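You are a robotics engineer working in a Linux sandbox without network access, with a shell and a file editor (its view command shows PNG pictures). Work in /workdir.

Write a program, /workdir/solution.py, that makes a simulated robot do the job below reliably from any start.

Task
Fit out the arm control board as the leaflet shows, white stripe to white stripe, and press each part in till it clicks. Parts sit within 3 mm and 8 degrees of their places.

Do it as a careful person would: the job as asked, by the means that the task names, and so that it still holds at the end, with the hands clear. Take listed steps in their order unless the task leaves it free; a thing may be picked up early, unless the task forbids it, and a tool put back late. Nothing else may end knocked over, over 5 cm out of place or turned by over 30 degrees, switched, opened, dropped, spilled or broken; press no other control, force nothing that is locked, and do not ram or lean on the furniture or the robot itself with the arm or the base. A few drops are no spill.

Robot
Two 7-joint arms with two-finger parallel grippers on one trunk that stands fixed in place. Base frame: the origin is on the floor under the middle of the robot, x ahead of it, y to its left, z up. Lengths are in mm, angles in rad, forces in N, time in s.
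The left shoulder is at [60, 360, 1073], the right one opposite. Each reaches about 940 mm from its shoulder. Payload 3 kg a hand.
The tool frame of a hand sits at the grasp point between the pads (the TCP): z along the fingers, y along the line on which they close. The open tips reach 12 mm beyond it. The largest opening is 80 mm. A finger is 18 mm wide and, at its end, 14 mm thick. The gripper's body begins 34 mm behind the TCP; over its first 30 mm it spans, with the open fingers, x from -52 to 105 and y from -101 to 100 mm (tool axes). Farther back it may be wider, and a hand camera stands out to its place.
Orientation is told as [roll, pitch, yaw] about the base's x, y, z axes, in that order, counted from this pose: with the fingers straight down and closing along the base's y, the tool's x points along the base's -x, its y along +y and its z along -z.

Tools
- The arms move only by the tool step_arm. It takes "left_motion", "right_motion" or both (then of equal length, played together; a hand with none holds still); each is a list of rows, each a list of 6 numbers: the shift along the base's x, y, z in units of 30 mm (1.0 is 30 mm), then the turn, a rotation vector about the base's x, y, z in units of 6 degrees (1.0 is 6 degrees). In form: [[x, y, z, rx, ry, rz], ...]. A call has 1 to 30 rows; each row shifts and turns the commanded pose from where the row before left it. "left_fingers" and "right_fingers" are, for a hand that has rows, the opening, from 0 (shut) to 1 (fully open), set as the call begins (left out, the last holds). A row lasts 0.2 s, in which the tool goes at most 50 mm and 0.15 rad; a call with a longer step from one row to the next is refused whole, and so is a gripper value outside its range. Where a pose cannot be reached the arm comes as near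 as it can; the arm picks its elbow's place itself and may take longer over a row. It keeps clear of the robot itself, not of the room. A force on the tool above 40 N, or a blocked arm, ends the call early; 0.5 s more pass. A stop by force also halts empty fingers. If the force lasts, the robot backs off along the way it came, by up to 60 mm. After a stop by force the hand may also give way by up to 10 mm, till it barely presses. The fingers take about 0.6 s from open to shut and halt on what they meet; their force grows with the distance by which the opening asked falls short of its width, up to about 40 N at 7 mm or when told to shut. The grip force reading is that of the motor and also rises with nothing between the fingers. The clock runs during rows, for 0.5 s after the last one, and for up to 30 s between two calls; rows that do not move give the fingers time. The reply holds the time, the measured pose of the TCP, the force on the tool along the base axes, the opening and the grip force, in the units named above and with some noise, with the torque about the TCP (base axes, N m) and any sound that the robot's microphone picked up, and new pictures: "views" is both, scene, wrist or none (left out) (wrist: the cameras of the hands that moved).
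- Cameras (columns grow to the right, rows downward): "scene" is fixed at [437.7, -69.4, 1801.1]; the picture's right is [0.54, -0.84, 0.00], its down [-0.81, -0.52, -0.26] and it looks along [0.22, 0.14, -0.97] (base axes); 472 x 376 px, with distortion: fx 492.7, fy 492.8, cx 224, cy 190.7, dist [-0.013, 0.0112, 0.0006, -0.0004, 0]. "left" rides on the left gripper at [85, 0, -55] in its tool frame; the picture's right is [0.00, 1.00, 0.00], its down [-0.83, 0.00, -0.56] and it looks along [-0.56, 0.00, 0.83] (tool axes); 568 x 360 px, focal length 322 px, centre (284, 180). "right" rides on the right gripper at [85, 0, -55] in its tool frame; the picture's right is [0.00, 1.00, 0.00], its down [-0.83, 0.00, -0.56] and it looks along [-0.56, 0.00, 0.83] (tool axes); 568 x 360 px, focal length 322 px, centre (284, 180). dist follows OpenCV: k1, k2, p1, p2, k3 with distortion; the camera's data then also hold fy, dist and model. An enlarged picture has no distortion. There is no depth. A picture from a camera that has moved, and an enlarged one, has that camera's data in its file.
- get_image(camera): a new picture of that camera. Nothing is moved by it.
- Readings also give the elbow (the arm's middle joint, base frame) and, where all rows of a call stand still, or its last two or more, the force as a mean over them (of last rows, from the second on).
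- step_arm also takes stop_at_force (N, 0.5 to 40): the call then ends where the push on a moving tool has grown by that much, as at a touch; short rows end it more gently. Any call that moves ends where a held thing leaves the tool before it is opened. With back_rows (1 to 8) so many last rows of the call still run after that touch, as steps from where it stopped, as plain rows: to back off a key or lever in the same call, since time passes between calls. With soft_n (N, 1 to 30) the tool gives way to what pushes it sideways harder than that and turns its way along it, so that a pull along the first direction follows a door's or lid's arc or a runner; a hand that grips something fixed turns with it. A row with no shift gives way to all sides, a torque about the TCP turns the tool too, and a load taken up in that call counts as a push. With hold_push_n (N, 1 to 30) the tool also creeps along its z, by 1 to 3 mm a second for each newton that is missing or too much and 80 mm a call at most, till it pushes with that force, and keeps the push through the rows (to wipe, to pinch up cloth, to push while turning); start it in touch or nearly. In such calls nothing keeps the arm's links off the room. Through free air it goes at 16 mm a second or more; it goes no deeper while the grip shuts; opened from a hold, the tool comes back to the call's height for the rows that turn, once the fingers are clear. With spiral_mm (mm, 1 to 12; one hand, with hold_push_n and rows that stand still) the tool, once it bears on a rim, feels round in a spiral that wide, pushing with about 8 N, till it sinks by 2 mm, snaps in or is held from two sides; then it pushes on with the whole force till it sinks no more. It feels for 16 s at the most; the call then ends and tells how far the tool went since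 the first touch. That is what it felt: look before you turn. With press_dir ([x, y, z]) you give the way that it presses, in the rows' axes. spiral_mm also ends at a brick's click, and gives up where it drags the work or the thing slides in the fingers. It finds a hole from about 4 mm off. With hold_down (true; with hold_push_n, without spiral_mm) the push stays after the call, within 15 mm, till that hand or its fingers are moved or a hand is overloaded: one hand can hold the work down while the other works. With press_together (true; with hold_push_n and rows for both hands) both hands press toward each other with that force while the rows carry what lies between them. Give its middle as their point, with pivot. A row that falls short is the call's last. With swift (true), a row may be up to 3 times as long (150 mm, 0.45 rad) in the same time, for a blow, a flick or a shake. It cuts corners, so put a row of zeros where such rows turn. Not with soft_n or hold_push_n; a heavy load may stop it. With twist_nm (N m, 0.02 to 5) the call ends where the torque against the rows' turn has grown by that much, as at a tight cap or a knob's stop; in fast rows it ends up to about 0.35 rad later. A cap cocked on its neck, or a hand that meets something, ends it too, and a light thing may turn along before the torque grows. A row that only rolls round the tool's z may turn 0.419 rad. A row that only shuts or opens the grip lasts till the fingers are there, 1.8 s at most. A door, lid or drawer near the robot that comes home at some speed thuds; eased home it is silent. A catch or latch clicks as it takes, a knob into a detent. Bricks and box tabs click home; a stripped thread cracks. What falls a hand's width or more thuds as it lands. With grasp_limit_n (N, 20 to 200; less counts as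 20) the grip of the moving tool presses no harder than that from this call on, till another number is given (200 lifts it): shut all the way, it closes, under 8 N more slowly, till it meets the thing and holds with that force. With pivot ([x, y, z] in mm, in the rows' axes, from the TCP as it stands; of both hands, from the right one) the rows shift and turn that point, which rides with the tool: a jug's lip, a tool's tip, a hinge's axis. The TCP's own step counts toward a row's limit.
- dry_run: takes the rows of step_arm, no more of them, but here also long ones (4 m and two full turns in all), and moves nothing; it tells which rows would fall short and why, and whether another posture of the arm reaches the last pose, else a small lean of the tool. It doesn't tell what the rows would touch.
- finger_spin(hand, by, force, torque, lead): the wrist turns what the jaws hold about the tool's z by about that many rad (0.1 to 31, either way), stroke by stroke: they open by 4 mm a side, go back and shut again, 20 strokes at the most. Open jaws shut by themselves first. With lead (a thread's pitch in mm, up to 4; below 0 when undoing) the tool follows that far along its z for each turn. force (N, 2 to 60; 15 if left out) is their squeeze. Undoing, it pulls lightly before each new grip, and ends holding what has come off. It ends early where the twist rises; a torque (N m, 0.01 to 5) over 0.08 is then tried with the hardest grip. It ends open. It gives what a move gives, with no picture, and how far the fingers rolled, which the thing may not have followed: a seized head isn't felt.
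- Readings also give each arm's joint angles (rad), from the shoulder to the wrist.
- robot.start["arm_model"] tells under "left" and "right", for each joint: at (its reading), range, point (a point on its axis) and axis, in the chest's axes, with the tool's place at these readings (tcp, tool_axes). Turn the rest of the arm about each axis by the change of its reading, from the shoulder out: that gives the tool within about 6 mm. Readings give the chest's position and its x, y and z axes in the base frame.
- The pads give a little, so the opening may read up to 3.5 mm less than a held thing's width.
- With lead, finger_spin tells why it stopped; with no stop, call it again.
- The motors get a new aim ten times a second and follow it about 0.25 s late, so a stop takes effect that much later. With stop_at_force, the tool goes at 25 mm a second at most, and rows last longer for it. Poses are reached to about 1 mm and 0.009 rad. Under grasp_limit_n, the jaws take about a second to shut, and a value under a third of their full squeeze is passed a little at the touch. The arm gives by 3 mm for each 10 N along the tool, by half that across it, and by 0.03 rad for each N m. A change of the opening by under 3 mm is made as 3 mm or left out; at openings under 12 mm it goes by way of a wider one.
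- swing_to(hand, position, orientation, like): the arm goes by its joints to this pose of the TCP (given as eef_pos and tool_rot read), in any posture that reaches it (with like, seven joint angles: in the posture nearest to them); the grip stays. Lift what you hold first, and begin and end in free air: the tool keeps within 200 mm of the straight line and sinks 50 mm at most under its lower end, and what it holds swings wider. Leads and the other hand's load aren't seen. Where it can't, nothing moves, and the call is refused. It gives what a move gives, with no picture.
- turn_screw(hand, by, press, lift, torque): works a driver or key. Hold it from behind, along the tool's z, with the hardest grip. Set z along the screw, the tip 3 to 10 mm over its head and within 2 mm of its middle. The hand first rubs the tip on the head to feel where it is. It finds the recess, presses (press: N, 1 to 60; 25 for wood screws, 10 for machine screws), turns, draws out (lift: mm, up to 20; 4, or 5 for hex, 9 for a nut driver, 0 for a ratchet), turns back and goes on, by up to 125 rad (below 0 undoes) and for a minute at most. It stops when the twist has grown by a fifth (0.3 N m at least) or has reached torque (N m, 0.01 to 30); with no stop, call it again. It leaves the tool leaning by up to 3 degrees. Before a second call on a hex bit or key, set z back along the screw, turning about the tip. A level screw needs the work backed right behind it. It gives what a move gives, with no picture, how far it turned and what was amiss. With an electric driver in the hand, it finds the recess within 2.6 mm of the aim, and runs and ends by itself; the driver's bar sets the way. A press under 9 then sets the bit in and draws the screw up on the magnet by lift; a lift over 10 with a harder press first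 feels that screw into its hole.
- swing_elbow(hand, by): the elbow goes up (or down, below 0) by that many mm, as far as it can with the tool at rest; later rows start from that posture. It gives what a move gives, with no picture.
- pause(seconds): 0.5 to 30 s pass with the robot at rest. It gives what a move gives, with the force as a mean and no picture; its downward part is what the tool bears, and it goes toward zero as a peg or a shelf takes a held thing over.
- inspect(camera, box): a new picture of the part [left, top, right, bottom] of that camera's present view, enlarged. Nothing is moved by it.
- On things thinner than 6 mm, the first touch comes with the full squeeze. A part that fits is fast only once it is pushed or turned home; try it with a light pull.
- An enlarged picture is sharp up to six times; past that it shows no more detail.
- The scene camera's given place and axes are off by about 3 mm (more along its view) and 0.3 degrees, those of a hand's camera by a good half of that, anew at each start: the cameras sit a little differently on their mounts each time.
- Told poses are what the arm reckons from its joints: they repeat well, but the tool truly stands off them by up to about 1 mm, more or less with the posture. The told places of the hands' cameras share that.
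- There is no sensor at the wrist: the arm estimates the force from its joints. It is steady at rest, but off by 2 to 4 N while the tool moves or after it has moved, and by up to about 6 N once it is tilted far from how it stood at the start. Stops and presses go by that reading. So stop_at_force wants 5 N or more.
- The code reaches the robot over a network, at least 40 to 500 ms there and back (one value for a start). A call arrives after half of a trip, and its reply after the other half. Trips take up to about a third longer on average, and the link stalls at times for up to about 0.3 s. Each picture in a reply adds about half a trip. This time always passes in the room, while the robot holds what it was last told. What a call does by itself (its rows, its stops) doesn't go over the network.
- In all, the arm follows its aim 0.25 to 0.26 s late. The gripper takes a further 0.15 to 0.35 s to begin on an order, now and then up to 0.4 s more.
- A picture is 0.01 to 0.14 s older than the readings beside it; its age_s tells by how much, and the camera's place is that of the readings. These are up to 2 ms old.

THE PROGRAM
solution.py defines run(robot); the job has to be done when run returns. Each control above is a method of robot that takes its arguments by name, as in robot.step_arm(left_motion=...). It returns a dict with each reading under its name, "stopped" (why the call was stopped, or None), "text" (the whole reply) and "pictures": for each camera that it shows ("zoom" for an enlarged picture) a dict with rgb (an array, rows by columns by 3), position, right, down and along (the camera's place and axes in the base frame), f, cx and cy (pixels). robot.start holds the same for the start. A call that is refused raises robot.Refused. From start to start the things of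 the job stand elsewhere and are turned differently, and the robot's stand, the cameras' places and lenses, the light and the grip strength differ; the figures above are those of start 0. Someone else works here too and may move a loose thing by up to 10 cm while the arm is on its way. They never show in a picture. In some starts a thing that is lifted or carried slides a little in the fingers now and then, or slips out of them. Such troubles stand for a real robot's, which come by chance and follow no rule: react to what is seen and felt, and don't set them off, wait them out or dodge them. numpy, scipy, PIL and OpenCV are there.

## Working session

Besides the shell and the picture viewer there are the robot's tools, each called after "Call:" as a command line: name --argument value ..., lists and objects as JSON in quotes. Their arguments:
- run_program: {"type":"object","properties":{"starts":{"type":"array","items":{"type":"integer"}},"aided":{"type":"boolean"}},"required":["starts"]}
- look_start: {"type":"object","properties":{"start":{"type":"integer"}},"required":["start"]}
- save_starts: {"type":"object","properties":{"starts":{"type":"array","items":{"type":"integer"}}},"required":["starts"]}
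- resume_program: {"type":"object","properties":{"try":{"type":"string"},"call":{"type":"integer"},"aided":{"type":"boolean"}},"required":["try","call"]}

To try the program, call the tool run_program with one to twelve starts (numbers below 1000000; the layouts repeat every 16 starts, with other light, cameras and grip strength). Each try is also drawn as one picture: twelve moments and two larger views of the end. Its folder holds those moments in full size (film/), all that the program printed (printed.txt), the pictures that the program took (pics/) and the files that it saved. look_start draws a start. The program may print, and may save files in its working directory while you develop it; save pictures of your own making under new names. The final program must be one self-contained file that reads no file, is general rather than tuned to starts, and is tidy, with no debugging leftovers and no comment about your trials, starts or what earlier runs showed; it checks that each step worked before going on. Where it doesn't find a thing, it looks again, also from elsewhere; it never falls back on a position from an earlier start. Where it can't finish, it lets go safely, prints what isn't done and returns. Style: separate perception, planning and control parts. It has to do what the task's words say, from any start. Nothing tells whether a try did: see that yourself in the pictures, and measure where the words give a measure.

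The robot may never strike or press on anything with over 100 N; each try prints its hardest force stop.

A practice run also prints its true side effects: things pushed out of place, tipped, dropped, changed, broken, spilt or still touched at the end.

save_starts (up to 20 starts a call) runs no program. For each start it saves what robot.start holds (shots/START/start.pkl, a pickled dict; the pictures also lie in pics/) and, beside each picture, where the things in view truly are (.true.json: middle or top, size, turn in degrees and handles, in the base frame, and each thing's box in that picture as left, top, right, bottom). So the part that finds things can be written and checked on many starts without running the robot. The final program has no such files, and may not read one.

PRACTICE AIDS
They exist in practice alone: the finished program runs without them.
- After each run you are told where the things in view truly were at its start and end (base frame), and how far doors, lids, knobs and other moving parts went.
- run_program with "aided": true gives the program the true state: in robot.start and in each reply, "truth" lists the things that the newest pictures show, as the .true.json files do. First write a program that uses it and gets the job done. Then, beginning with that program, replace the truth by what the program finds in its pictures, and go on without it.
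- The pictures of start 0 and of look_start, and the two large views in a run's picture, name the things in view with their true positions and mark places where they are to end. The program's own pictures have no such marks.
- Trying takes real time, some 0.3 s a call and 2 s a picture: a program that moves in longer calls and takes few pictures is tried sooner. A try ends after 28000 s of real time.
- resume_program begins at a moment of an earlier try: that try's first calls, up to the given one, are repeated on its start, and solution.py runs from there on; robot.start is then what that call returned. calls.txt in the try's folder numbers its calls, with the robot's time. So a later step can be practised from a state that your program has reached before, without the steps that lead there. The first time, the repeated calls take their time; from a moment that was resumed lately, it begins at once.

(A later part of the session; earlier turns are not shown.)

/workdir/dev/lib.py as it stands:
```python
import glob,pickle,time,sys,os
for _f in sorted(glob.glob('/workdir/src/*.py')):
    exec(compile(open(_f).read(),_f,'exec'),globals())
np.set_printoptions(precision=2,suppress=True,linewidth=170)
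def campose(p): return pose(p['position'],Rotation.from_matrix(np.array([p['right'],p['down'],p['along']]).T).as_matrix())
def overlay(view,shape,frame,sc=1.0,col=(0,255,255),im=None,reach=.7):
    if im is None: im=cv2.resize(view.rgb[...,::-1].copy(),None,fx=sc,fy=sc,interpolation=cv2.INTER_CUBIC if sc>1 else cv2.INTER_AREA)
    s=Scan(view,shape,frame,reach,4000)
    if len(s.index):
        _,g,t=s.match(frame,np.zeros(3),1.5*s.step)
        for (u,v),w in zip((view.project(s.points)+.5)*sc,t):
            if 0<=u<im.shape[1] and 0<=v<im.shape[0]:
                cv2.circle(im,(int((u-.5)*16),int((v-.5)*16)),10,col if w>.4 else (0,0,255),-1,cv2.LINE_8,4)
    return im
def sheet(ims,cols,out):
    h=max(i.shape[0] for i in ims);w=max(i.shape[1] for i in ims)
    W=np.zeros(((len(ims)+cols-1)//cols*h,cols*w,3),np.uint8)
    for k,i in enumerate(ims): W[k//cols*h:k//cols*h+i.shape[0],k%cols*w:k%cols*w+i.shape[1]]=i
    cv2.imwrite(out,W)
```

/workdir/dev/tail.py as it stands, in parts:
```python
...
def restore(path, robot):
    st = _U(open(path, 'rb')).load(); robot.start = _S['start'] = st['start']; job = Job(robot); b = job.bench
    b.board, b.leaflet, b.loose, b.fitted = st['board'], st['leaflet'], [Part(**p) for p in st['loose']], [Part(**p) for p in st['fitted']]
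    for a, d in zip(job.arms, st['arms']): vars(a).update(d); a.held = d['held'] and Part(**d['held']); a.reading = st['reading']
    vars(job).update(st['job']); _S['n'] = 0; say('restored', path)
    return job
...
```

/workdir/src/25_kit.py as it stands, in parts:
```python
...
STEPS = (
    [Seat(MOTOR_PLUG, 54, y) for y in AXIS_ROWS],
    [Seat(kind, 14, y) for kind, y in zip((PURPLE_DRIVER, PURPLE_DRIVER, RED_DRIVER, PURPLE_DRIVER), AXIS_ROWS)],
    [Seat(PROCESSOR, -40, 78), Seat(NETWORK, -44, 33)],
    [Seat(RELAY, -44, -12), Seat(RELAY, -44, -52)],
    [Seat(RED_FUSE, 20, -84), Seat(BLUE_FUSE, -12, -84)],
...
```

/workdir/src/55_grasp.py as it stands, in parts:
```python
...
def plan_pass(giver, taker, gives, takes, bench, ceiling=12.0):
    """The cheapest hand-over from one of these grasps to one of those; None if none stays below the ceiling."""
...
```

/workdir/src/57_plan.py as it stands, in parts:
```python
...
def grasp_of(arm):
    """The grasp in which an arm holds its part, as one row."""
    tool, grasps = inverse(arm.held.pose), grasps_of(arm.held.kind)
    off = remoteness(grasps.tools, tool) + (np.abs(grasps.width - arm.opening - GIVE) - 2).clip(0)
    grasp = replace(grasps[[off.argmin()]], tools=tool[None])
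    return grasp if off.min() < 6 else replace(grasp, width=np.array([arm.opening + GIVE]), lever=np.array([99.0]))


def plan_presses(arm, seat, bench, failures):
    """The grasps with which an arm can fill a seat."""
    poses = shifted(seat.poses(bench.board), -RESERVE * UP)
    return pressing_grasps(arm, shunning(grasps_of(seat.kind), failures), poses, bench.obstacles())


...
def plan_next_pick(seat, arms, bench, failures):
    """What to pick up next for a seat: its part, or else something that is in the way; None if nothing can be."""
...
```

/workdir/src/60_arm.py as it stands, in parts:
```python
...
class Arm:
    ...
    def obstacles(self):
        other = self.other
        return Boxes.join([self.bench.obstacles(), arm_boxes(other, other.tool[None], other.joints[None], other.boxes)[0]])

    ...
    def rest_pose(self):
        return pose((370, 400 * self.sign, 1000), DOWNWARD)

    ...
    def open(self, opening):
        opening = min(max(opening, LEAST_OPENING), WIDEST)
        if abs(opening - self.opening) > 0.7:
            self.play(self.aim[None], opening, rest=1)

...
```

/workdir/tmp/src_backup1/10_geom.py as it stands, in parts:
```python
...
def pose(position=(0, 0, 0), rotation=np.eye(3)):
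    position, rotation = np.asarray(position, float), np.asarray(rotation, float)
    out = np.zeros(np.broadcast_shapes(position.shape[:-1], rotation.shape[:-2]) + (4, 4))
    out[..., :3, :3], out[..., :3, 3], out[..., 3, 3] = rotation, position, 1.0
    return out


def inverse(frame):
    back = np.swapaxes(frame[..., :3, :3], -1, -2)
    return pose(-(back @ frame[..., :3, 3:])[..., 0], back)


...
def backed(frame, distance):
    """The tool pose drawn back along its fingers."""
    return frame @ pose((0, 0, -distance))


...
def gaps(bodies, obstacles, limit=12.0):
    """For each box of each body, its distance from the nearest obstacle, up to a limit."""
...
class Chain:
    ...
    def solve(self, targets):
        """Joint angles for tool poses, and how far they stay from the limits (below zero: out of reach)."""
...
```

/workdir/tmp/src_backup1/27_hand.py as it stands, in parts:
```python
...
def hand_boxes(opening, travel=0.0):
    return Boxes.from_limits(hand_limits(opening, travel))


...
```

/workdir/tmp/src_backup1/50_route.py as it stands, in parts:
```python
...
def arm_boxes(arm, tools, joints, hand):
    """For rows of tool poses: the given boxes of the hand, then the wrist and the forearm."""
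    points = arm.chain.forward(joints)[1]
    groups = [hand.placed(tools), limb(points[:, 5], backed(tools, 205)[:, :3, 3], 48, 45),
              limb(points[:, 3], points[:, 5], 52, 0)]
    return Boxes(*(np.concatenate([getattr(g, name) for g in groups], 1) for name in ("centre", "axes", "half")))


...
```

View /workdir/tmp/d.png

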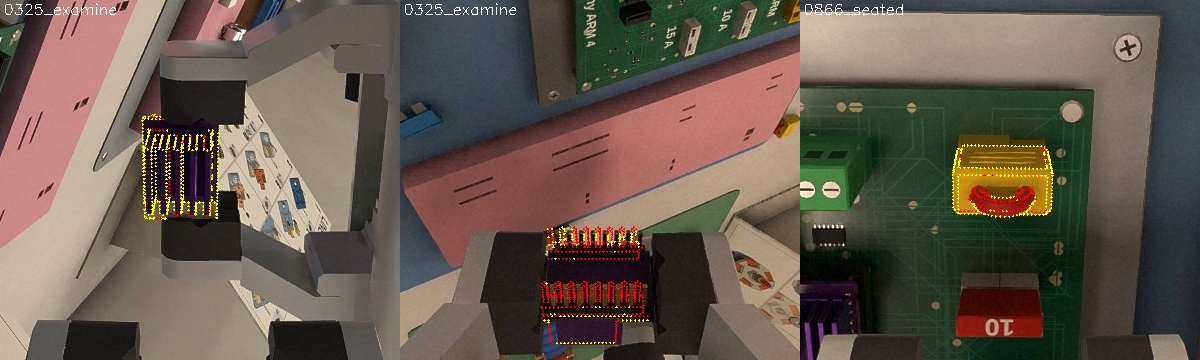

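```bash
cd /workdir; grep -h "stopped in" runs/017_start0/printed.txt | head -1 | cut -c1-700; ls runs/017_start0 runs/017_start0/film | head -30; du -sh runs/017_start0; ls runs/017_start0/pics | tail -4
```

```text
[203 296s]   >> stopped in row 9 (right hand): the force on the tool changed by as much as was asked (hand on the other arm); the commanded pose now lies on the row's line, as far along as the tool got | stopped in row 9 (right hand): the force on the tool changed by as much as was asked (hand on the other arm); the commanded pose now lies on the row's line, as far along as the tool got
runs/017_start0:
calls.txt
ck
dbg
film
film.png
pics
printed.txt
solution.py

runs/017_start0/film:
00_0s.png
01_53s.png
02_96s.png
03_165s.png
04_269s.png
05_371s.png
06_577s.png
07_750s.png
08_929s.png
09_1154s.png
10_1350s.png
11_1627s.png
100M	runs/017_start0
918_zoom.json
918_zoom.png
929_zoom.json
929_zoom.png
```

```bash
cd /workdir/dev; cat > ck.py <<'EOF'
from lib import *
exec(compile(open('/workdir/dev/tail.py').read(),'tail','exec'),globals())
class _F:
    class Refused(Exception): pass
    start=None
def job_at(run,n):
    fs=sorted(glob.glob(f'/workdir/runs/{run}/ck/[0-9]*.pkl'),key=lambda f:int(f.split('/')[-1][:-4]))
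    f=[f for f in fs if int(f.split('/')[-1][:-4])<=n][-1]
    return restore(f,_F())
SEATS=sum(STEPS,[])
EOF
cat > a1.py <<'EOF'
from ck import *
job=job_at('017_start0',196); L,R=job.arms; seat=job.open_seats[0]; B=job.bench
takes=plan_presses(R,seat,B,[]); plan=plan_pass(L,R,grasp_of(L),takes,B)
print(plan.cost,plan.take.cost,np.degrees(np.arccos(plan.take.tools[:3,2]@plan.give.tools[:3,2])))
g=plan.station@plan.give.tools; gb=arm_boxes(L,g[None],L.chain.solve(g[None])[0],hand_boxes(L.opening))[0]
for back in(45,30,20,10,5,0):
    t=backed(plan.station@plan.take.tools,back); tb=arm_boxes(R,t[None],R.chain.solve(t[None])[0],hand_boxes(16))[0]
    print(back,gaps(tb,gb,20),gaps(gb,tb,20).argmin())
print(inverse(plan.give.tools)@plan.take.tools)
job=job_at('017_start3',183); L,R=job.arms; seat=job.open_seats[0]; B=job.bench
p=plan_next_pick(seat,job.arms,B,[]); goal=backed(p.part.pose@p.grasp.tools,45); print(goal,R.tool,R.chain.solve(goal[None]),R.joints)
L.reading=dict(L.reading); L.reading['left_eef_pos']=[370,400,1000]; L.reading['left_tool_rot']=[0,0,0]; L.reading['left_joint angles']=L.chain.solve(L.rest_pose()[None])[0][0]
print(gaps(arm_boxes(R,goal[None],R.chain.solve(goal[None])[0],R.boxes),R.obstacles(),30))
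EOF
OPENBLAS_NUM_THREADS=1 python a1.py
```

```text
[0 0s] restored /workdir/runs/017_start0/ck/196.pkl
4.773573199618361 4.400925803402979 104.60335223631208
45 [20. 20. 20. 20. 20. 20. 20. 20. 20. 20. 20. 20. 20. 20. 20. 20.] 0
30 [14.9 15.6 16.9 17.6 20.  20.  20.  20.  20.  20.  20.  20.  20.  20.  20.  20. ] 2
20 [10.   5.9 10.5  7.9 20.  20.  20.  20.  20.  20.  20.  20.  20.  20.  20.  20. ] 2
10 [ 7.5  3.2  8.   0.9 19.6 15.4 20.  20.  14.4 20.  20.  20.  20.  20.  20.  20. ] 2
5 [ 6.2  3.2  6.7  0.9 18.4 10.6 20.  17.4  9.4 20.  20.  20.  20.  20.  20.  20. ] 2
0 [ 5.3  3.2  5.4  0.9 17.1  5.7 20.  14.7  4.4 20.  20.  20.  20.  20.  20.  20. ] 2
[[ 0.   0.3  1.  -5. ]
 [ 1.   0.  -0.   0.8]
 [-0.   1.  -0.3 12.3]
 [ 0.   0.   0.   1. ]]
[0 2s] restored /workdir/runs/017_start3/ck/183.pkl
[[ -0.5   0.8   0.  393. ]
 [  0.8   0.5  -0.  316.7]
 [ -0.    0.   -1.  800.4]
 [  0.    0.    0.    1. ]] [[ -0.   -1.    0.  597.6]
 [ -1.    0.    0.   71.8]
 [ -0.   -0.   -1.  833. ]
 [  0.    0.    0.    1. ]] (array([[ 1.3,  1. , -0.2,  1.2,  0.2,  0.9,  2. ]]), array([0.1])) [ 1.1  0.8 -0.5  1.6  0.4  0.8 -1.1]
[[ 30.   30.   30.   30.   30.   30.   30.   30.   30.   30.   30.   30.   -1.9  30.  -18.4  26.2]]
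```

Call:
run_program --starts '[17,18,20,21,22,23,24,30]' --aided true

```text
start 17: the program ran to its end; ended at 1601 s after 876 calls; force stops 0; side effects: none; picture: runs/018_start17/film.png
truly, at the start (base frame, mm): stepper driver middle [567.0, 124.0, 750.0], turned -144.0 degrees; motor plug middle [809.0, 308.0, 747.0], turned -37.0 degrees; stepper driver middle [504.0, 220.0, 750.0], turned 26.0 degrees; motor plug middle [508.0, 312.0, 747.0], turned 39.0 degrees; stepper driver middle [798.0, 148.0, 753.0], turned 15.0 degrees; motor plug middle [584.0, -38.0, 747.0], turned -139.0 degrees; stepper driver middle [513.0, -50.0, 750.0], turned -168.0 degrees; motor plug middle [762.0, 326.0, 747.0], turned 13.0 degrees; arming plug middle [703.0, -252.0, 747.0], turned -127.0 degrees; blade fuse middle [616.0, -237.0, 744.0], turned -170.0 degrees; blade fuse middle [614.0, 62.0, 752.0], turned 7.0 degrees; plug-in relay middle [767.0, -262.0, 750.0], turned 162.0 degrees; plug-in relay middle [781.0, -30.0, 758.0], turned -149.0 degrees; processor module middle [491.0, 132.0, 750.0], turned -62.0 degrees; network module middle [723.0, 171.0, 752.0], turned -82.0 degrees; cooling fan middle [672.0, 327.0, 763.0], turned 164.0 degrees
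truly, at the end (base frame, mm): stepper driver middle [709.0, 113.0, 774.0], turned -90.0 degrees; motor plug middle [749.0, 73.0, 773.0], turned -90.0 degrees; stepper driver middle [709.0, 73.0, 774.0], turned -90.0 degrees; motor plug middle [749.0, 33.0, 773.0], turned -90.0 degrees; stepper driver middle [709.0, 33.0, 774.0], turned -90.0 degrees; motor plug middle [749.0, 113.0, 773.0], turned -90.0 degrees; stepper driver middle [709.0, -7.0, 774.0], turned -89.0 degrees; motor plug middle [749.0, -7.0, 773.0], turned -90.0 degrees; arming plug middle [749.0, -49.0, 778.0], turned -90.0 degrees; blade fuse middle [715.0, -49.0, 772.0], turned 90.0 degrees; blade fuse middle [683.0, -49.0, 772.0], turned 90.0 degrees; plug-in relay middle [651.0, 23.0, 773.0], turned 90.0 degrees; plug-in relay middle [651.0, -17.0, 773.0], turned -90.0 degrees; processor module middle [655.0, 113.0, 771.0], turned -90.0 degrees; network module middle [651.0, 68.0, 770.0], turned -90.0 degrees; cooling fan middle [709.0, 53.0, 783.0], turned -90.0 degrees

start 18: the program ran to its end; ended at 1389 s after 711 calls; force stops 0; side effects: none; picture: runs/018_start18/film.png
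truly, at the start (base frame, mm): stepper driver middle [400.0, 222.0, 750.0], turned -10.0 degrees; motor plug middle [618.0, 373.0, 745.0], turned -175.0 degrees; stepper driver middle [504.0, 317.0, 750.0], turned -82.0 degrees; motor plug middle [394.0, 303.0, 747.0], turned -174.0 degrees; stepper driver middle [662.0, 171.0, 752.0], turned 94.0 degrees; motor plug middle [382.0, 77.0, 747.0], turned -128.0 degrees; stepper driver middle [568.0, 328.0, 750.0], turned -19.0 degrees; motor plug middle [642.0, 308.0, 747.0], turned 4.0 degrees; arming plug middle [587.0, -96.0, 751.0], turned 47.0 degrees; blade fuse middle [476.0, 105.0, 744.0], turned -73.0 degrees; blade fuse middle [396.0, -199.0, 744.0], turned 32.0 degrees; plug-in relay middle [570.0, -245.0, 750.0], turned 32.0 degrees; plug-in relay middle [509.0, 4.0, 758.0], turned 99.0 degrees; processor module middle [720.0, -16.0, 750.0], turned -154.0 degrees; network module middle [466.0, -64.0, 750.0], turned 43.0 degrees; cooling fan middle [375.0, -102.0, 762.0], turned -120.0 degrees
truly, at the end (base frame, mm): stepper driver middle [609.0, 73.0, 774.0], turned -90.0 degrees; motor plug middle [649.0, -7.0, 773.0], turned -90.0 degrees; stepper driver middle [609.0, -7.0, 774.0], turned -90.0 degrees; motor plug middle [649.0, 33.0, 773.0], turned -90.0 degrees; stepper driver middle [609.0, 33.0, 774.0], turned -90.0 degrees; motor plug middle [649.0, 113.0, 773.0], turned -90.0 degrees; stepper driver middle [609.0, 113.0, 774.0], turned -90.0 degrees; motor plug middle [649.0, 73.0, 773.0], turned -90.0 degrees; arming plug middle [587.0, -96.0, 751.0], turned 47.0 degrees; blade fuse middle [476.0, 105.0, 744.0], turned -73.0 degrees; blade fuse middle [396.0, -199.0, 744.0], turned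 32.0 degrees; plug-in relay middle [570.0, -245.0, 750.0], turned 32.0 degrees; plug-in relay middle [509.0, 4.0, 758.0], turned 99.0 degrees; processor module middle [555.0, 113.0, 771.0], turned -90.0 degrees; network module middle [551.0, 68.0, 770.0], turned -90.0 degrees; cooling fan middle [375.0, -102.0, 762.0], turned -120.0 degrees
there was no way to the part
relay at (-44, -12) on the board: there was no way to the part
relay at (-44, -12) on the board: there was no way to the part
relay at (-44, -12) on the board: there was no way to the part
relay at (-44, -12) on the board: there was no way to the part
relay at (-44, -12) on the board: there was no way to the part
relay at (-44, -12) on the board: there was no way to the part
relay at (-44, -12) on the board: there was no way to the part
relay at (-44, -12) on the board: there was no way to the part
relay at (-44, -12) on the board: there was no way to the part
relay at (-44, -12) on the board: there was no way to the part
relay at (-44, -12) on the board: there was no way to the part
relay at (-44, -52) on the board: there was no way to the part
relay at (-44, -52) on the board: there was no way to the part
relay at (-44, -52) on the board: there was no way to the part
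relay at (-44, -52) on the board: there was no way to the part
relay at (-44, -52) on the board: there was no way to the part
relay at (-44, -52) on the board: there was no way to the part
relay at (-44, -52) on the board: there was no way to the part
relay at (-44, -52) on the board: there was no way to the part
relay at (-44, -52) on the board: there was no way to the part
relay at (-44, -52) on the board: there was no way to the part
relay at (-44, -52) on the board: there was no way to the part
relay at (-44, -52) on the board: there was no way to the part
relay at (-44, -52) on the board: there was no way to the part
relay at (-44, -52) on the board: there was no way to the part
relay at (-44, -52) on the board: there was no way to the part
relay at (-44, -52) on the board: there was no way to the part
relay at (-44, -52) on the board: there was no way to the part
relay at (-44, -52) on the board: there was no way to the part
relay at (-44, -52) on the board: there was no way to the part
relay at (-44, -52) on the board: there was no way to the part
relay at (-44, -52) on the board: there was no way to the part
relay at (-44, -52) on the board: there was no way to the part
relay at (-44, -52) on the board: there was no way to the part
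relay at (-44, -52) on the board: there was no way to the part
Not done: relay at (-44, -12) on the board
Not done: relay at (-44, -52) on the board
Not done: 10 A fuse at (20, -84) on the board
Not done: 15 A fuse at (-12, -84) on the board
Not done: fan at (14, 18) on the board
Not done: arming plug at (54, -84) on the board

start 20: the program ran to its end; ended at 704 s after 321 calls; force stops 0; side effects: arm plug is still touched; picture: runs/018_start20/film.png
truly, at the start (base frame, mm): stepper driver middle [748.0, 14.0, 750.0], turned 36.0 degrees; motor plug middle [771.0, 120.0, 747.0], turned -106.0 degrees; stepper driver middle [558.0, -56.0, 756.0], turned 23.0 degrees; motor plug middle [726.0, 112.0, 752.0], turned -23.0 degrees; stepper driver middle [542.0, -101.0, 750.0], turned 153.0 degrees; motor plug middle [735.0, 264.0, 747.0], turned 142.0 degrees; stepper driver middle [428.0, -59.0, 750.0], turned -147.0 degrees; motor plug middle [535.0, 28.0, 747.0], turned -95.0 degrees; arming plug middle [753.0, -124.0, 747.0], turned -20.0 degrees; blade fuse middle [510.0, -130.0, 744.0], turned -78.0 degrees; blade fuse middle [437.0, -255.0, 744.0], turned 79.0 degrees; plug-in relay middle [472.0, -128.0, 750.0], turned 161.0 degrees; plug-in relay middle [728.0, -70.0, 758.0], turned -80.0 degrees; processor module middle [630.0, -322.0, 749.0], turned -31.0 degrees; network module middle [589.0, 120.0, 752.0], turned 75.0 degrees; cooling fan middle [446.0, 88.0, 762.0], turned 167.0 degrees
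truly, at the end (base frame, mm): stepper driver middle [748.0, 14.0, 750.0], turned 36.0 degrees; motor plug middle [699.0, 24.0, 773.0], turned -90.0 degrees; stepper driver middle [558.0, -56.0, 756.0], turned 23.0 degrees; motor plug middle [353.0, -501.0, 1013.0], turned 0.0 degrees; stepper driver middle [542.0, -101.0, 750.0], turned 153.0 degrees; motor plug middle [699.0, -17.0, 773.0], turned -90.0 degrees; stepper driver middle [428.0, -59.0, 750.0], turned -147.0 degrees; motor plug middle [699.0, 64.0, 773.0], turned -90.0 degrees; arming plug middle [753.0, -124.0, 747.0], turned -20.0 degrees; blade fuse middle [510.0, -130.0, 744.0], turned -78.0 degrees; blade fuse middle [437.0, -255.0, 744.0], turned 79.0 degrees; plug-in relay middle [472.0, -128.0, 750.0], turned 161.0 degrees; plug-in relay middle [728.0, -70.0, 758.0], turned -80.0 degrees; processor module middle [630.0, -322.0, 749.0], turned -31.0 degrees; network module middle [589.0, 120.0, 752.0], turned 75.0 degrees; cooling fan middle [446.0, 88.0, 762.0], turned 167.0 degrees
re was no place to lay the part
motor plug at (54, -42) on the board: there was no place to lay the part
motor plug at (54, -42) on the board: there was no place to lay the part
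motor plug at (54, -42) on the board: there was no place to lay the part
motor plug at (54, -42) on the board: there was no place to lay the part
motor plug at (54, -42) on the board: there was no place to lay the part
motor plug at (54, -42) on the board: there was no place to lay the part
motor plug at (54, -42) on the board: there was no place to lay the part
motor plug at (54, -42) on the board: there was no place to lay the part
motor plug at (54, -42) on the board: there was no place to lay the part
motor plug at (54, -42) on the board: there was no place to lay the part
motor plug at (54, -42) on the board: there was no place to lay the part
motor plug at (54, -42) on the board: there was no place to lay the part
motor plug at (54, -42) on the board: there was no place to lay the part
motor plug at (54, -42) on the board: there was no place to lay the part
motor plug at (54, -42) on the board: there was no place to lay the part
motor plug at (54, -42) on the board: there was no place to lay the part
motor plug at (54, -42) on the board: there was no place to lay the part
motor plug at (54, -42) on the board: there was no place to lay the part
motor plug at (54, -42) on the board: there was no place to lay the part
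motor plug at (54, -42) on the board: there was no place to lay the part
motor plug at (54, -42) on the board: there was no place to lay the part
motor plug at (54, -42) on the board: there was no place to lay the part
motor plug at (54, -42) on the board: there was no place to lay the part
motor plug at (54, -42) on the board: there was no place to lay the part
motor plug at (54, -42) on the board: there was no place to lay the part
Not done: motor plug at (54, -42) on the board
Not done: purple stepper driver at (14, 78) on the board
Not done: purple stepper driver at (14, 38) on the board
Not done: red stepper driver at (14, -2) on the board
Not done: purple stepper driver at (14, -42) on the board
Not done: processor module at (-40, 78) on the board
Not done: network module at (-44, 33) on the board
Not done: relay at (-44, -12) on the board
Not done: relay at (-44, -52) on the board
Not done: 10 A fuse at (20, -84) on the board
Not done: 15 A fuse at (-12, -84) on the board
Not done: fan at (14, 18) on the board
Not done: arming plug at (54, -84) on the board

start 21: the program ran to its end; ended at 1649 s after 910 calls; force stops 0; side effects: none; picture: runs/018_start21/film.png
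truly, at the start (base frame, mm): stepper driver middle [751.0, 391.0, 749.0], turned 146.0 degrees; motor plug middle [638.0, 360.0, 747.0], turned -156.0 degrees; stepper driver middle [575.0, 13.0, 750.0], turned -160.0 degrees; motor plug middle [839.0, 337.0, 746.0], turned 11.0 degrees; stepper driver middle [576.0, 175.0, 750.0], turned -178.0 degrees; motor plug middle [478.0, 121.0, 747.0], turned -28.0 degrees; stepper driver middle [482.0, 198.0, 750.0], turned 81.0 degrees; motor plug middle [486.0, 346.0, 747.0], turned 125.0 degrees; arming plug middle [788.0, 11.0, 752.0], turned 154.0 degrees; blade fuse middle [544.0, -30.0, 744.0], turned -154.0 degrees; blade fuse middle [476.0, -91.0, 744.0], turned -41.0 degrees; plug-in relay middle [792.0, 206.0, 752.0], turned -64.0 degrees; plug-in relay middle [704.0, -202.0, 750.0], turned 162.0 degrees; processor module middle [512.0, -167.0, 754.0], turned 137.0 degrees; network module middle [654.0, -189.0, 753.0], turned -13.0 degrees; cooling fan middle [535.0, 85.0, 770.0], turned -90.0 degrees
truly, at the end (base frame, mm): stepper driver middle [709.0, 123.0, 774.0], turned -90.0 degrees; motor plug middle [749.0, 83.0, 773.0], turned -90.0 degrees; stepper driver middle [709.0, 163.0, 774.0], turned -90.0 degrees; motor plug middle [749.0, 123.0, 773.0], turned -90.0 degrees; stepper driver middle [709.0, 83.0, 774.0], turned -90.0 degrees; motor plug middle [749.0, 43.0, 773.0], turned -90.0 degrees; stepper driver middle [709.0, 43.0, 774.0], turned -90.0 degrees; motor plug middle [749.0, 163.0, 773.0], turned -90.0 degrees; arming plug middle [749.0, 1.0, 778.0], turned -90.0 degrees; blade fuse middle [715.0, 1.0, 772.0], turned 90.0 degrees; blade fuse middle [683.0, 1.0, 772.0], turned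 90.0 degrees; plug-in relay middle [651.0, 33.0, 774.0], turned 90.0 degrees; plug-in relay middle [651.0, 73.0, 773.0], turned 90.0 degrees; processor module middle [655.0, 163.0, 770.0], turned -90.0 degrees; network module middle [651.0, 118.0, 770.0], turned -90.0 degrees; cooling fan middle [709.0, 103.0, 783.0], turned -90.0 degrees

start 22: the program ran to its end; ended at 1908 s after 972 calls; force stops 1, the hardest at 40 N; side effects: none; picture: runs/018_start22/film.png
truly, at the start (base frame, mm): stepper driver middle [697.0, 311.0, 750.0], turned -108.0 degrees; motor plug middle [546.0, 333.0, 747.0], turned -109.0 degrees; stepper driver middle [378.0, 304.0, 750.0], turned -119.0 degrees; motor plug middle [399.0, 247.0, 747.0], turned -65.0 degrees; stepper driver middle [501.0, 9.0, 754.0], turned 165.0 degrees; motor plug middle [465.0, -61.0, 747.0], turned 100.0 degrees; stepper driver middle [636.0, 340.0, 749.0], turned 33.0 degrees; motor plug middle [465.0, 129.0, 747.0], turned -160.0 degrees; arming plug middle [601.0, -95.0, 752.0], turned -98.0 degrees; blade fuse middle [706.0, 36.0, 744.0], turned -68.0 degrees; blade fuse middle [421.0, 143.0, 744.0], turned -45.0 degrees; plug-in relay middle [527.0, -93.0, 756.0], turned 19.0 degrees; plug-in relay middle [692.0, -244.0, 750.0], turned 24.0 degrees; processor module middle [479.0, -261.0, 750.0], turned -167.0 degrees; network module middle [401.0, -10.0, 750.0], turned 92.0 degrees; cooling fan middle [679.0, 158.0, 763.0], turned -18.0 degrees
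truly, at the end (base frame, mm): stepper driver middle [609.0, 73.0, 774.0], turned -90.0 degrees; motor plug middle [649.0, 73.0, 773.0], turned -90.0 degrees; stepper driver middle [609.0, -7.0, 774.0], turned -90.0 degrees; motor plug middle [649.0, -7.0, 773.0], turned -90.0 degrees; stepper driver middle [609.0, 33.0, 774.0], turned -90.0 degrees; motor plug middle [649.0, 33.0, 773.0], turned -90.0 degrees; stepper driver middle [609.0, 113.0, 774.0], turned -90.0 degrees; motor plug middle [649.0, 113.0, 773.0], turned -90.0 degrees; arming plug middle [649.0, -49.0, 778.0], turned -90.0 degrees; blade fuse middle [615.0, -49.0, 772.0], turned 90.0 degrees; blade fuse middle [583.0, -49.0, 772.0], turned 90.0 degrees; plug-in relay middle [551.0, 23.0, 773.0], turned 90.0 degrees; plug-in relay middle [551.0, -17.0, 774.0], turned -90.0 degrees; processor module middle [555.0, 113.0, 771.0], turned -90.0 degrees; network module middle [551.0, 68.0, 770.0], turned -90.0 degrees; cooling fan middle [609.0, 53.0, 783.0], turned -90.0 degrees
purple stepper driver at (14, -42) on the board: the part did not click
purple stepper driver at (14, -42) on the board: the part did not click
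processor module at (-40, 78) on the board: the part did not click
processor module at (-40, 78) on the board: the part did not click

start 23: the program ran to its end; ended at 1035 s after 522 calls; force stops 0; side effects: arm driver is still touched; picture: runs/018_start23/film.png
truly, at the start (base frame, mm): stepper driver middle [655.0, 215.0, 754.0], turned 88.0 degrees; motor plug middle [769.0, 344.0, 747.0], turned -64.0 degrees; stepper driver middle [452.0, 262.0, 750.0], turned -61.0 degrees; motor plug middle [524.0, 129.0, 747.0], turned 6.0 degrees; stepper driver middle [452.0, 185.0, 750.0], turned 76.0 degrees; motor plug middle [700.0, 217.0, 750.0], turned 180.0 degrees; stepper driver middle [597.0, 393.0, 748.0], turned 71.0 degrees; motor plug middle [561.0, 74.0, 755.0], turned -13.0 degrees; arming plug middle [588.0, -46.0, 751.0], turned -19.0 degrees; blade fuse middle [473.0, -198.0, 744.0], turned -157.0 degrees; blade fuse middle [764.0, 89.0, 744.0], turned -118.0 degrees; plug-in relay middle [542.0, 174.0, 751.0], turned 148.0 degrees; plug-in relay middle [687.0, -219.0, 749.0], turned 104.0 degrees; processor module middle [483.0, -21.0, 750.0], turned -93.0 degrees; network module middle [456.0, 32.0, 752.0], turned -169.0 degrees; cooling fan middle [432.0, -72.0, 762.0], turned 1.0 degrees
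truly, at the end (base frame, mm): stepper driver middle [659.0, 123.0, 774.0], turned -90.0 degrees; motor plug middle [699.0, 123.0, 773.0], turned -90.0 degrees; stepper driver middle [659.0, 163.0, 774.0], turned -90.0 degrees; motor plug middle [699.0, 83.0, 773.0], turned -90.0 degrees; stepper driver middle [659.0, 83.0, 774.0], turned -90.0 degrees; motor plug middle [699.0, 163.0, 773.0], turned -90.0 degrees; stepper driver middle [353.0, -500.0, 1016.0], turned 90.0 degrees; motor plug middle [699.0, 43.0, 773.0], turned -90.0 degrees; arming plug middle [588.0, -46.0, 751.0], turned -19.0 degrees; blade fuse middle [473.0, -198.0, 744.0], turned -157.0 degrees; blade fuse middle [764.0, 89.0, 744.0], turned -118.0 degrees; plug-in relay middle [542.0, 174.0, 751.0], turned 148.0 degrees; plug-in relay middle [687.0, -219.0, 749.0], turned 104.0 degrees; processor module middle [483.0, -21.0, 750.0], turned -93.0 degrees; network module middle [456.0, 32.0, 752.0], turned -169.0 degrees; cooling fan middle [432.0, -72.0, 762.0], turned 1.0 degrees
, -42) on the board: there was no place to lay the part
purple stepper driver at (14, -42) on the board: there was no place to lay the part
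purple stepper driver at (14, -42) on the board: there was no place to lay the part
purple stepper driver at (14, -42) on the board: there was no place to lay the part
purple stepper driver at (14, -42) on the board: there was no place to lay the part
purple stepper driver at (14, -42) on the board: there was no place to lay the part
purple stepper driver at (14, -42) on the board: there was no place to lay the part
purple stepper driver at (14, -42) on the board: there was no place to lay the part
purple stepper driver at (14, -42) on the board: there was no place to lay the part
purple stepper driver at (14, -42) on the board: there was no place to lay the part
purple stepper driver at (14, -42) on the board: there was no place to lay the part
purple stepper driver at (14, -42) on the board: there was no place to lay the part
purple stepper driver at (14, -42) on the board: there was no place to lay the part
purple stepper driver at (14, -42) on the board: there was no place to lay the part
purple stepper driver at (14, -42) on the board: there was no place to lay the part
purple stepper driver at (14, -42) on the board: there was no place to lay the part
purple stepper driver at (14, -42) on the board: there was no place to lay the part
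purple stepper driver at (14, -42) on the board: there was no place to lay the part
purple stepper driver at (14, -42) on the board: there was no place to lay the part
purple stepper driver at (14, -42) on the board: there was no place to lay the part
purple stepper driver at (14, -42) on the board: there was no place to lay the part
purple stepper driver at (14, -42) on the board: there was no place to lay the part
purple stepper driver at (14, -42) on the board: there was no place to lay the part
purple stepper driver at (14, -42) on the board: there was no place to lay the part
purple stepper driver at (14, -42) on the board: there was no place to lay the part
Not done: purple stepper driver at (14, -42) on the board
Not done: processor module at (-40, 78) on the board
Not done: network module at (-44, 33) on the board
Not done: relay at (-44, -12) on the board
Not done: relay at (-44, -52) on the board
Not done: 10 A fuse at (20, -84) on the board
Not done: 15 A fuse at (-12, -84) on the board
Not done: fan at (14, 18) on the board
Not done: arming plug at (54, -84) on the board

start 24: the program ran to its end; ended at 904 s after 397 calls; force stops 0; side effects: arm driver is still touched; picture: runs/018_start24/film.png
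truly, at the start (base frame, mm): stepper driver middle [655.0, 100.0, 750.0], turned 69.0 degrees; motor plug middle [424.0, 117.0, 747.0], turned 179.0 degrees; stepper driver middle [373.0, 120.0, 750.0], turned -11.0 degrees; motor plug middle [576.0, 260.0, 747.0], turned -138.0 degrees; stepper driver middle [466.0, -135.0, 758.0], turned -117.0 degrees; motor plug middle [478.0, 280.0, 747.0], turned -23.0 degrees; stepper driver middle [385.0, -116.0, 750.0], turned 17.0 degrees; motor plug middle [347.0, 13.0, 747.0], turned 38.0 degrees; arming plug middle [387.0, -295.0, 747.0], turned 8.0 degrees; blade fuse middle [676.0, -25.0, 744.0], turned 123.0 degrees; blade fuse middle [465.0, 72.0, 752.0], turned 9.0 degrees; plug-in relay middle [644.0, 14.0, 750.0], turned 177.0 degrees; plug-in relay middle [379.0, 74.0, 750.0], turned 28.0 degrees; processor module middle [682.0, -292.0, 750.0], turned -65.0 degrees; network module middle [660.0, -49.0, 750.0], turned 9.0 degrees; cooling fan middle [455.0, -60.0, 766.0], turned 101.0 degrees
truly, at the end (base frame, mm): stepper driver middle [655.0, 100.0, 750.0], turned 69.0 degrees; motor plug middle [599.0, 23.0, 773.0], turned -90.0 degrees; stepper driver middle [373.0, 120.0, 750.0], turned -11.0 degrees; motor plug middle [599.0, -17.0, 773.0], turned -90.0 degrees; stepper driver middle [466.0, -135.0, 758.0], turned -117.0 degrees; motor plug middle [599.0, 63.0, 773.0], turned -90.0 degrees; stepper driver middle [424.0, -309.0, 1028.0], turned 153.0 degrees; motor plug middle [599.0, -57.0, 773.0], turned -90.0 degrees; arming plug middle [387.0, -295.0, 747.0], turned 8.0 degrees; blade fuse middle [676.0, -25.0, 744.0], turned 123.0 degrees; blade fuse middle [465.0, 72.0, 752.0], turned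 9.0 degrees; plug-in relay middle [644.0, 14.0, 750.0], turned 177.0 degrees; plug-in relay middle [379.0, 74.0, 750.0], turned 28.0 degrees; processor module middle [682.0, -292.0, 750.0], turned -65.0 degrees; network module middle [660.0, -49.0, 750.0], turned 9.0 degrees; cooling fan middle [455.0, -60.0, 766.0], turned 101.0 degrees
, -42) on the board: there was no place to lay the part
purple stepper driver at (14, -42) on the board: there was no place to lay the part
purple stepper driver at (14, -42) on the board: there was no place to lay the part
purple stepper driver at (14, -42) on the board: there was no place to lay the part
purple stepper driver at (14, -42) on the board: there was no place to lay the part
purple stepper driver at (14, -42) on the board: there was no place to lay the part
purple stepper driver at (14, -42) on the board: there was no place to lay the part
purple stepper driver at (14, -42) on the board: there was no place to lay the part
purple stepper driver at (14, -42) on the board: there was no place to lay the part
purple stepper driver at (14, -42) on the board: there was no place to lay the part
purple stepper driver at (14, -42) on the board: there was no place to lay the part
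purple stepper driver at (14, -42) on the board: there was no place to lay the part
purple stepper driver at (14, -42) on the board: there was no place to lay the part
purple stepper driver at (14, -42) on the board: there was no place to lay the part
purple stepper driver at (14, -42) on the board: there was no place to lay the part
purple stepper driver at (14, -42) on the board: there was no place to lay the part
purple stepper driver at (14, -42) on the board: there was no place to lay the part
purple stepper driver at (14, -42) on the board: there was no place to lay the part
purple stepper driver at (14, -42) on the board: there was no place to lay the part
purple stepper driver at (14, -42) on the board: there was no place to lay the part
purple stepper driver at (14, -42) on the board: there was no place to lay the part
purple stepper driver at (14, -42) on the board: there was no place to lay the part
purple stepper driver at (14, -42) on the board: there was no place to lay the part
Not done: purple stepper driver at (14, 78) on the board
Not done: purple stepper driver at (14, 38) on the board
Not done: red stepper driver at (14, -2) on the board
Not done: purple stepper driver at (14, -42) on the board
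Not done: processor module at (-40, 78) on the board
Not done: network module at (-44, 33) on the board
Not done: relay at (-44, -12) on the board
Not done: relay at (-44, -52) on the board
Not done: 10 A fuse at (20, -84) on the board
Not done: 15 A fuse at (-12, -84) on the board
Not done: fan at (14, 18) on the board
Not done: arming plug at (54, -84) on the board

start 30: the program ran to its end; ended at 1929 s after 921 calls; force stops 0; side effects: none; picture: runs/018_start30/film.png
truly, at the start (base frame, mm): stepper driver middle [694.0, -49.0, 750.0], turned 151.0 degrees; motor plug middle [699.0, -175.0, 747.0], turned 37.0 degrees; stepper driver middle [356.0, 105.0, 748.0], turned 146.0 degrees; motor plug middle [443.0, 178.0, 747.0], turned 73.0 degrees; stepper driver middle [717.0, 50.0, 750.0], turned -104.0 degrees; motor plug middle [627.0, 169.0, 747.0], turned 82.0 degrees; stepper driver middle [481.0, -63.0, 750.0], turned 91.0 degrees; motor plug middle [381.0, -175.0, 747.0], turned 140.0 degrees; arming plug middle [552.0, -245.0, 751.0], turned -14.0 degrees; blade fuse middle [443.0, -227.0, 744.0], turned 141.0 degrees; blade fuse middle [704.0, -411.0, 744.0], turned 164.0 degrees; plug-in relay middle [557.0, 15.0, 755.0], turned 177.0 degrees; plug-in relay middle [425.0, -18.0, 750.0], turned 165.0 degrees; processor module middle [658.0, -419.0, 750.0], turned 3.0 degrees; network module middle [477.0, -19.0, 750.0], turned -13.0 degrees; cooling fan middle [479.0, -205.0, 762.0], turned -123.0 degrees
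truly, at the end (base frame, mm): stepper driver middle [609.0, -157.0, 774.0], turned -90.0 degrees; motor plug middle [649.0, -157.0, 773.0], turned -90.0 degrees; stepper driver middle [609.0, -77.0, 774.0], turned -90.0 degrees; motor plug middle [649.0, -37.0, 773.0], turned -90.0 degrees; stepper driver middle [609.0, -117.0, 774.0], turned -90.0 degrees; motor plug middle [649.0, -117.0, 773.0], turned -90.0 degrees; stepper driver middle [609.0, -37.0, 774.0], turned -90.0 degrees; motor plug middle [649.0, -77.0, 773.0], turned -90.0 degrees; arming plug middle [649.0, -199.0, 778.0], turned -90.0 degrees; blade fuse middle [615.0, -199.0, 772.0], turned 90.0 degrees; blade fuse middle [583.0, -199.0, 772.0], turned 90.0 degrees; plug-in relay middle [551.0, -167.0, 773.0], turned 90.0 degrees; plug-in relay middle [551.0, -127.0, 773.0], turned 90.0 degrees; processor module middle [555.0, -37.0, 770.0], turned -90.0 degrees; network module middle [551.0, -82.0, 770.0], turned -90.0 degrees; cooling fan middle [609.0, -97.0, 783.0], turned -90.0 degrees
purple stepper driver at (14, 78) on the board: there was no way to the part
purple stepper driver at (14, 78) on the board: there was no way to the part
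red stepper driver at (14, -2) on the board: the part did not click
```

```bash
cd /workdir; ls; ls runs | tail -20; wc -l src/*; tail -5 tmp/mon.txt
```

```text
data
dev
pics
runs
shots
solution.py
src
start0
tab.py
tmp
016_start0
017_start0
017_start3
018_start17
018_start18
018_start20
018_start21
018_start22
018_start23
018_start24
018_start30
    19 src/00_head.py
   183 src/10_geom.py
    88 src/20_solid.py
   195 src/25_kit.py
    46 src/27_hand.py
   249 src/30_see.py
   295 src/35_recognise.py
    37 src/37_find.py
    56 src/40_bench.py
   112 src/50_route.py
   264 src/55_grasp.py
   168 src/57_plan.py
   173 src/60_arm.py
   140 src/65_scout.py
   201 src/70_handle.py
   106 src/80_job.py
  2332 total
21:47:48 Mem: 3984 652 3281 13 284 3332 3 1.06
21:48:48 Mem: 3984 652 3300 13 264 3332 3 1.02
21:49:48 Mem: 3984 661 3299 13 257 3323 3 1.00
21:50:48 Mem: 3984 357 3616 13 243 3627 2 0.51
21:51:48 Mem: 3984 358 3435 13 423 3626 1 0.28
```

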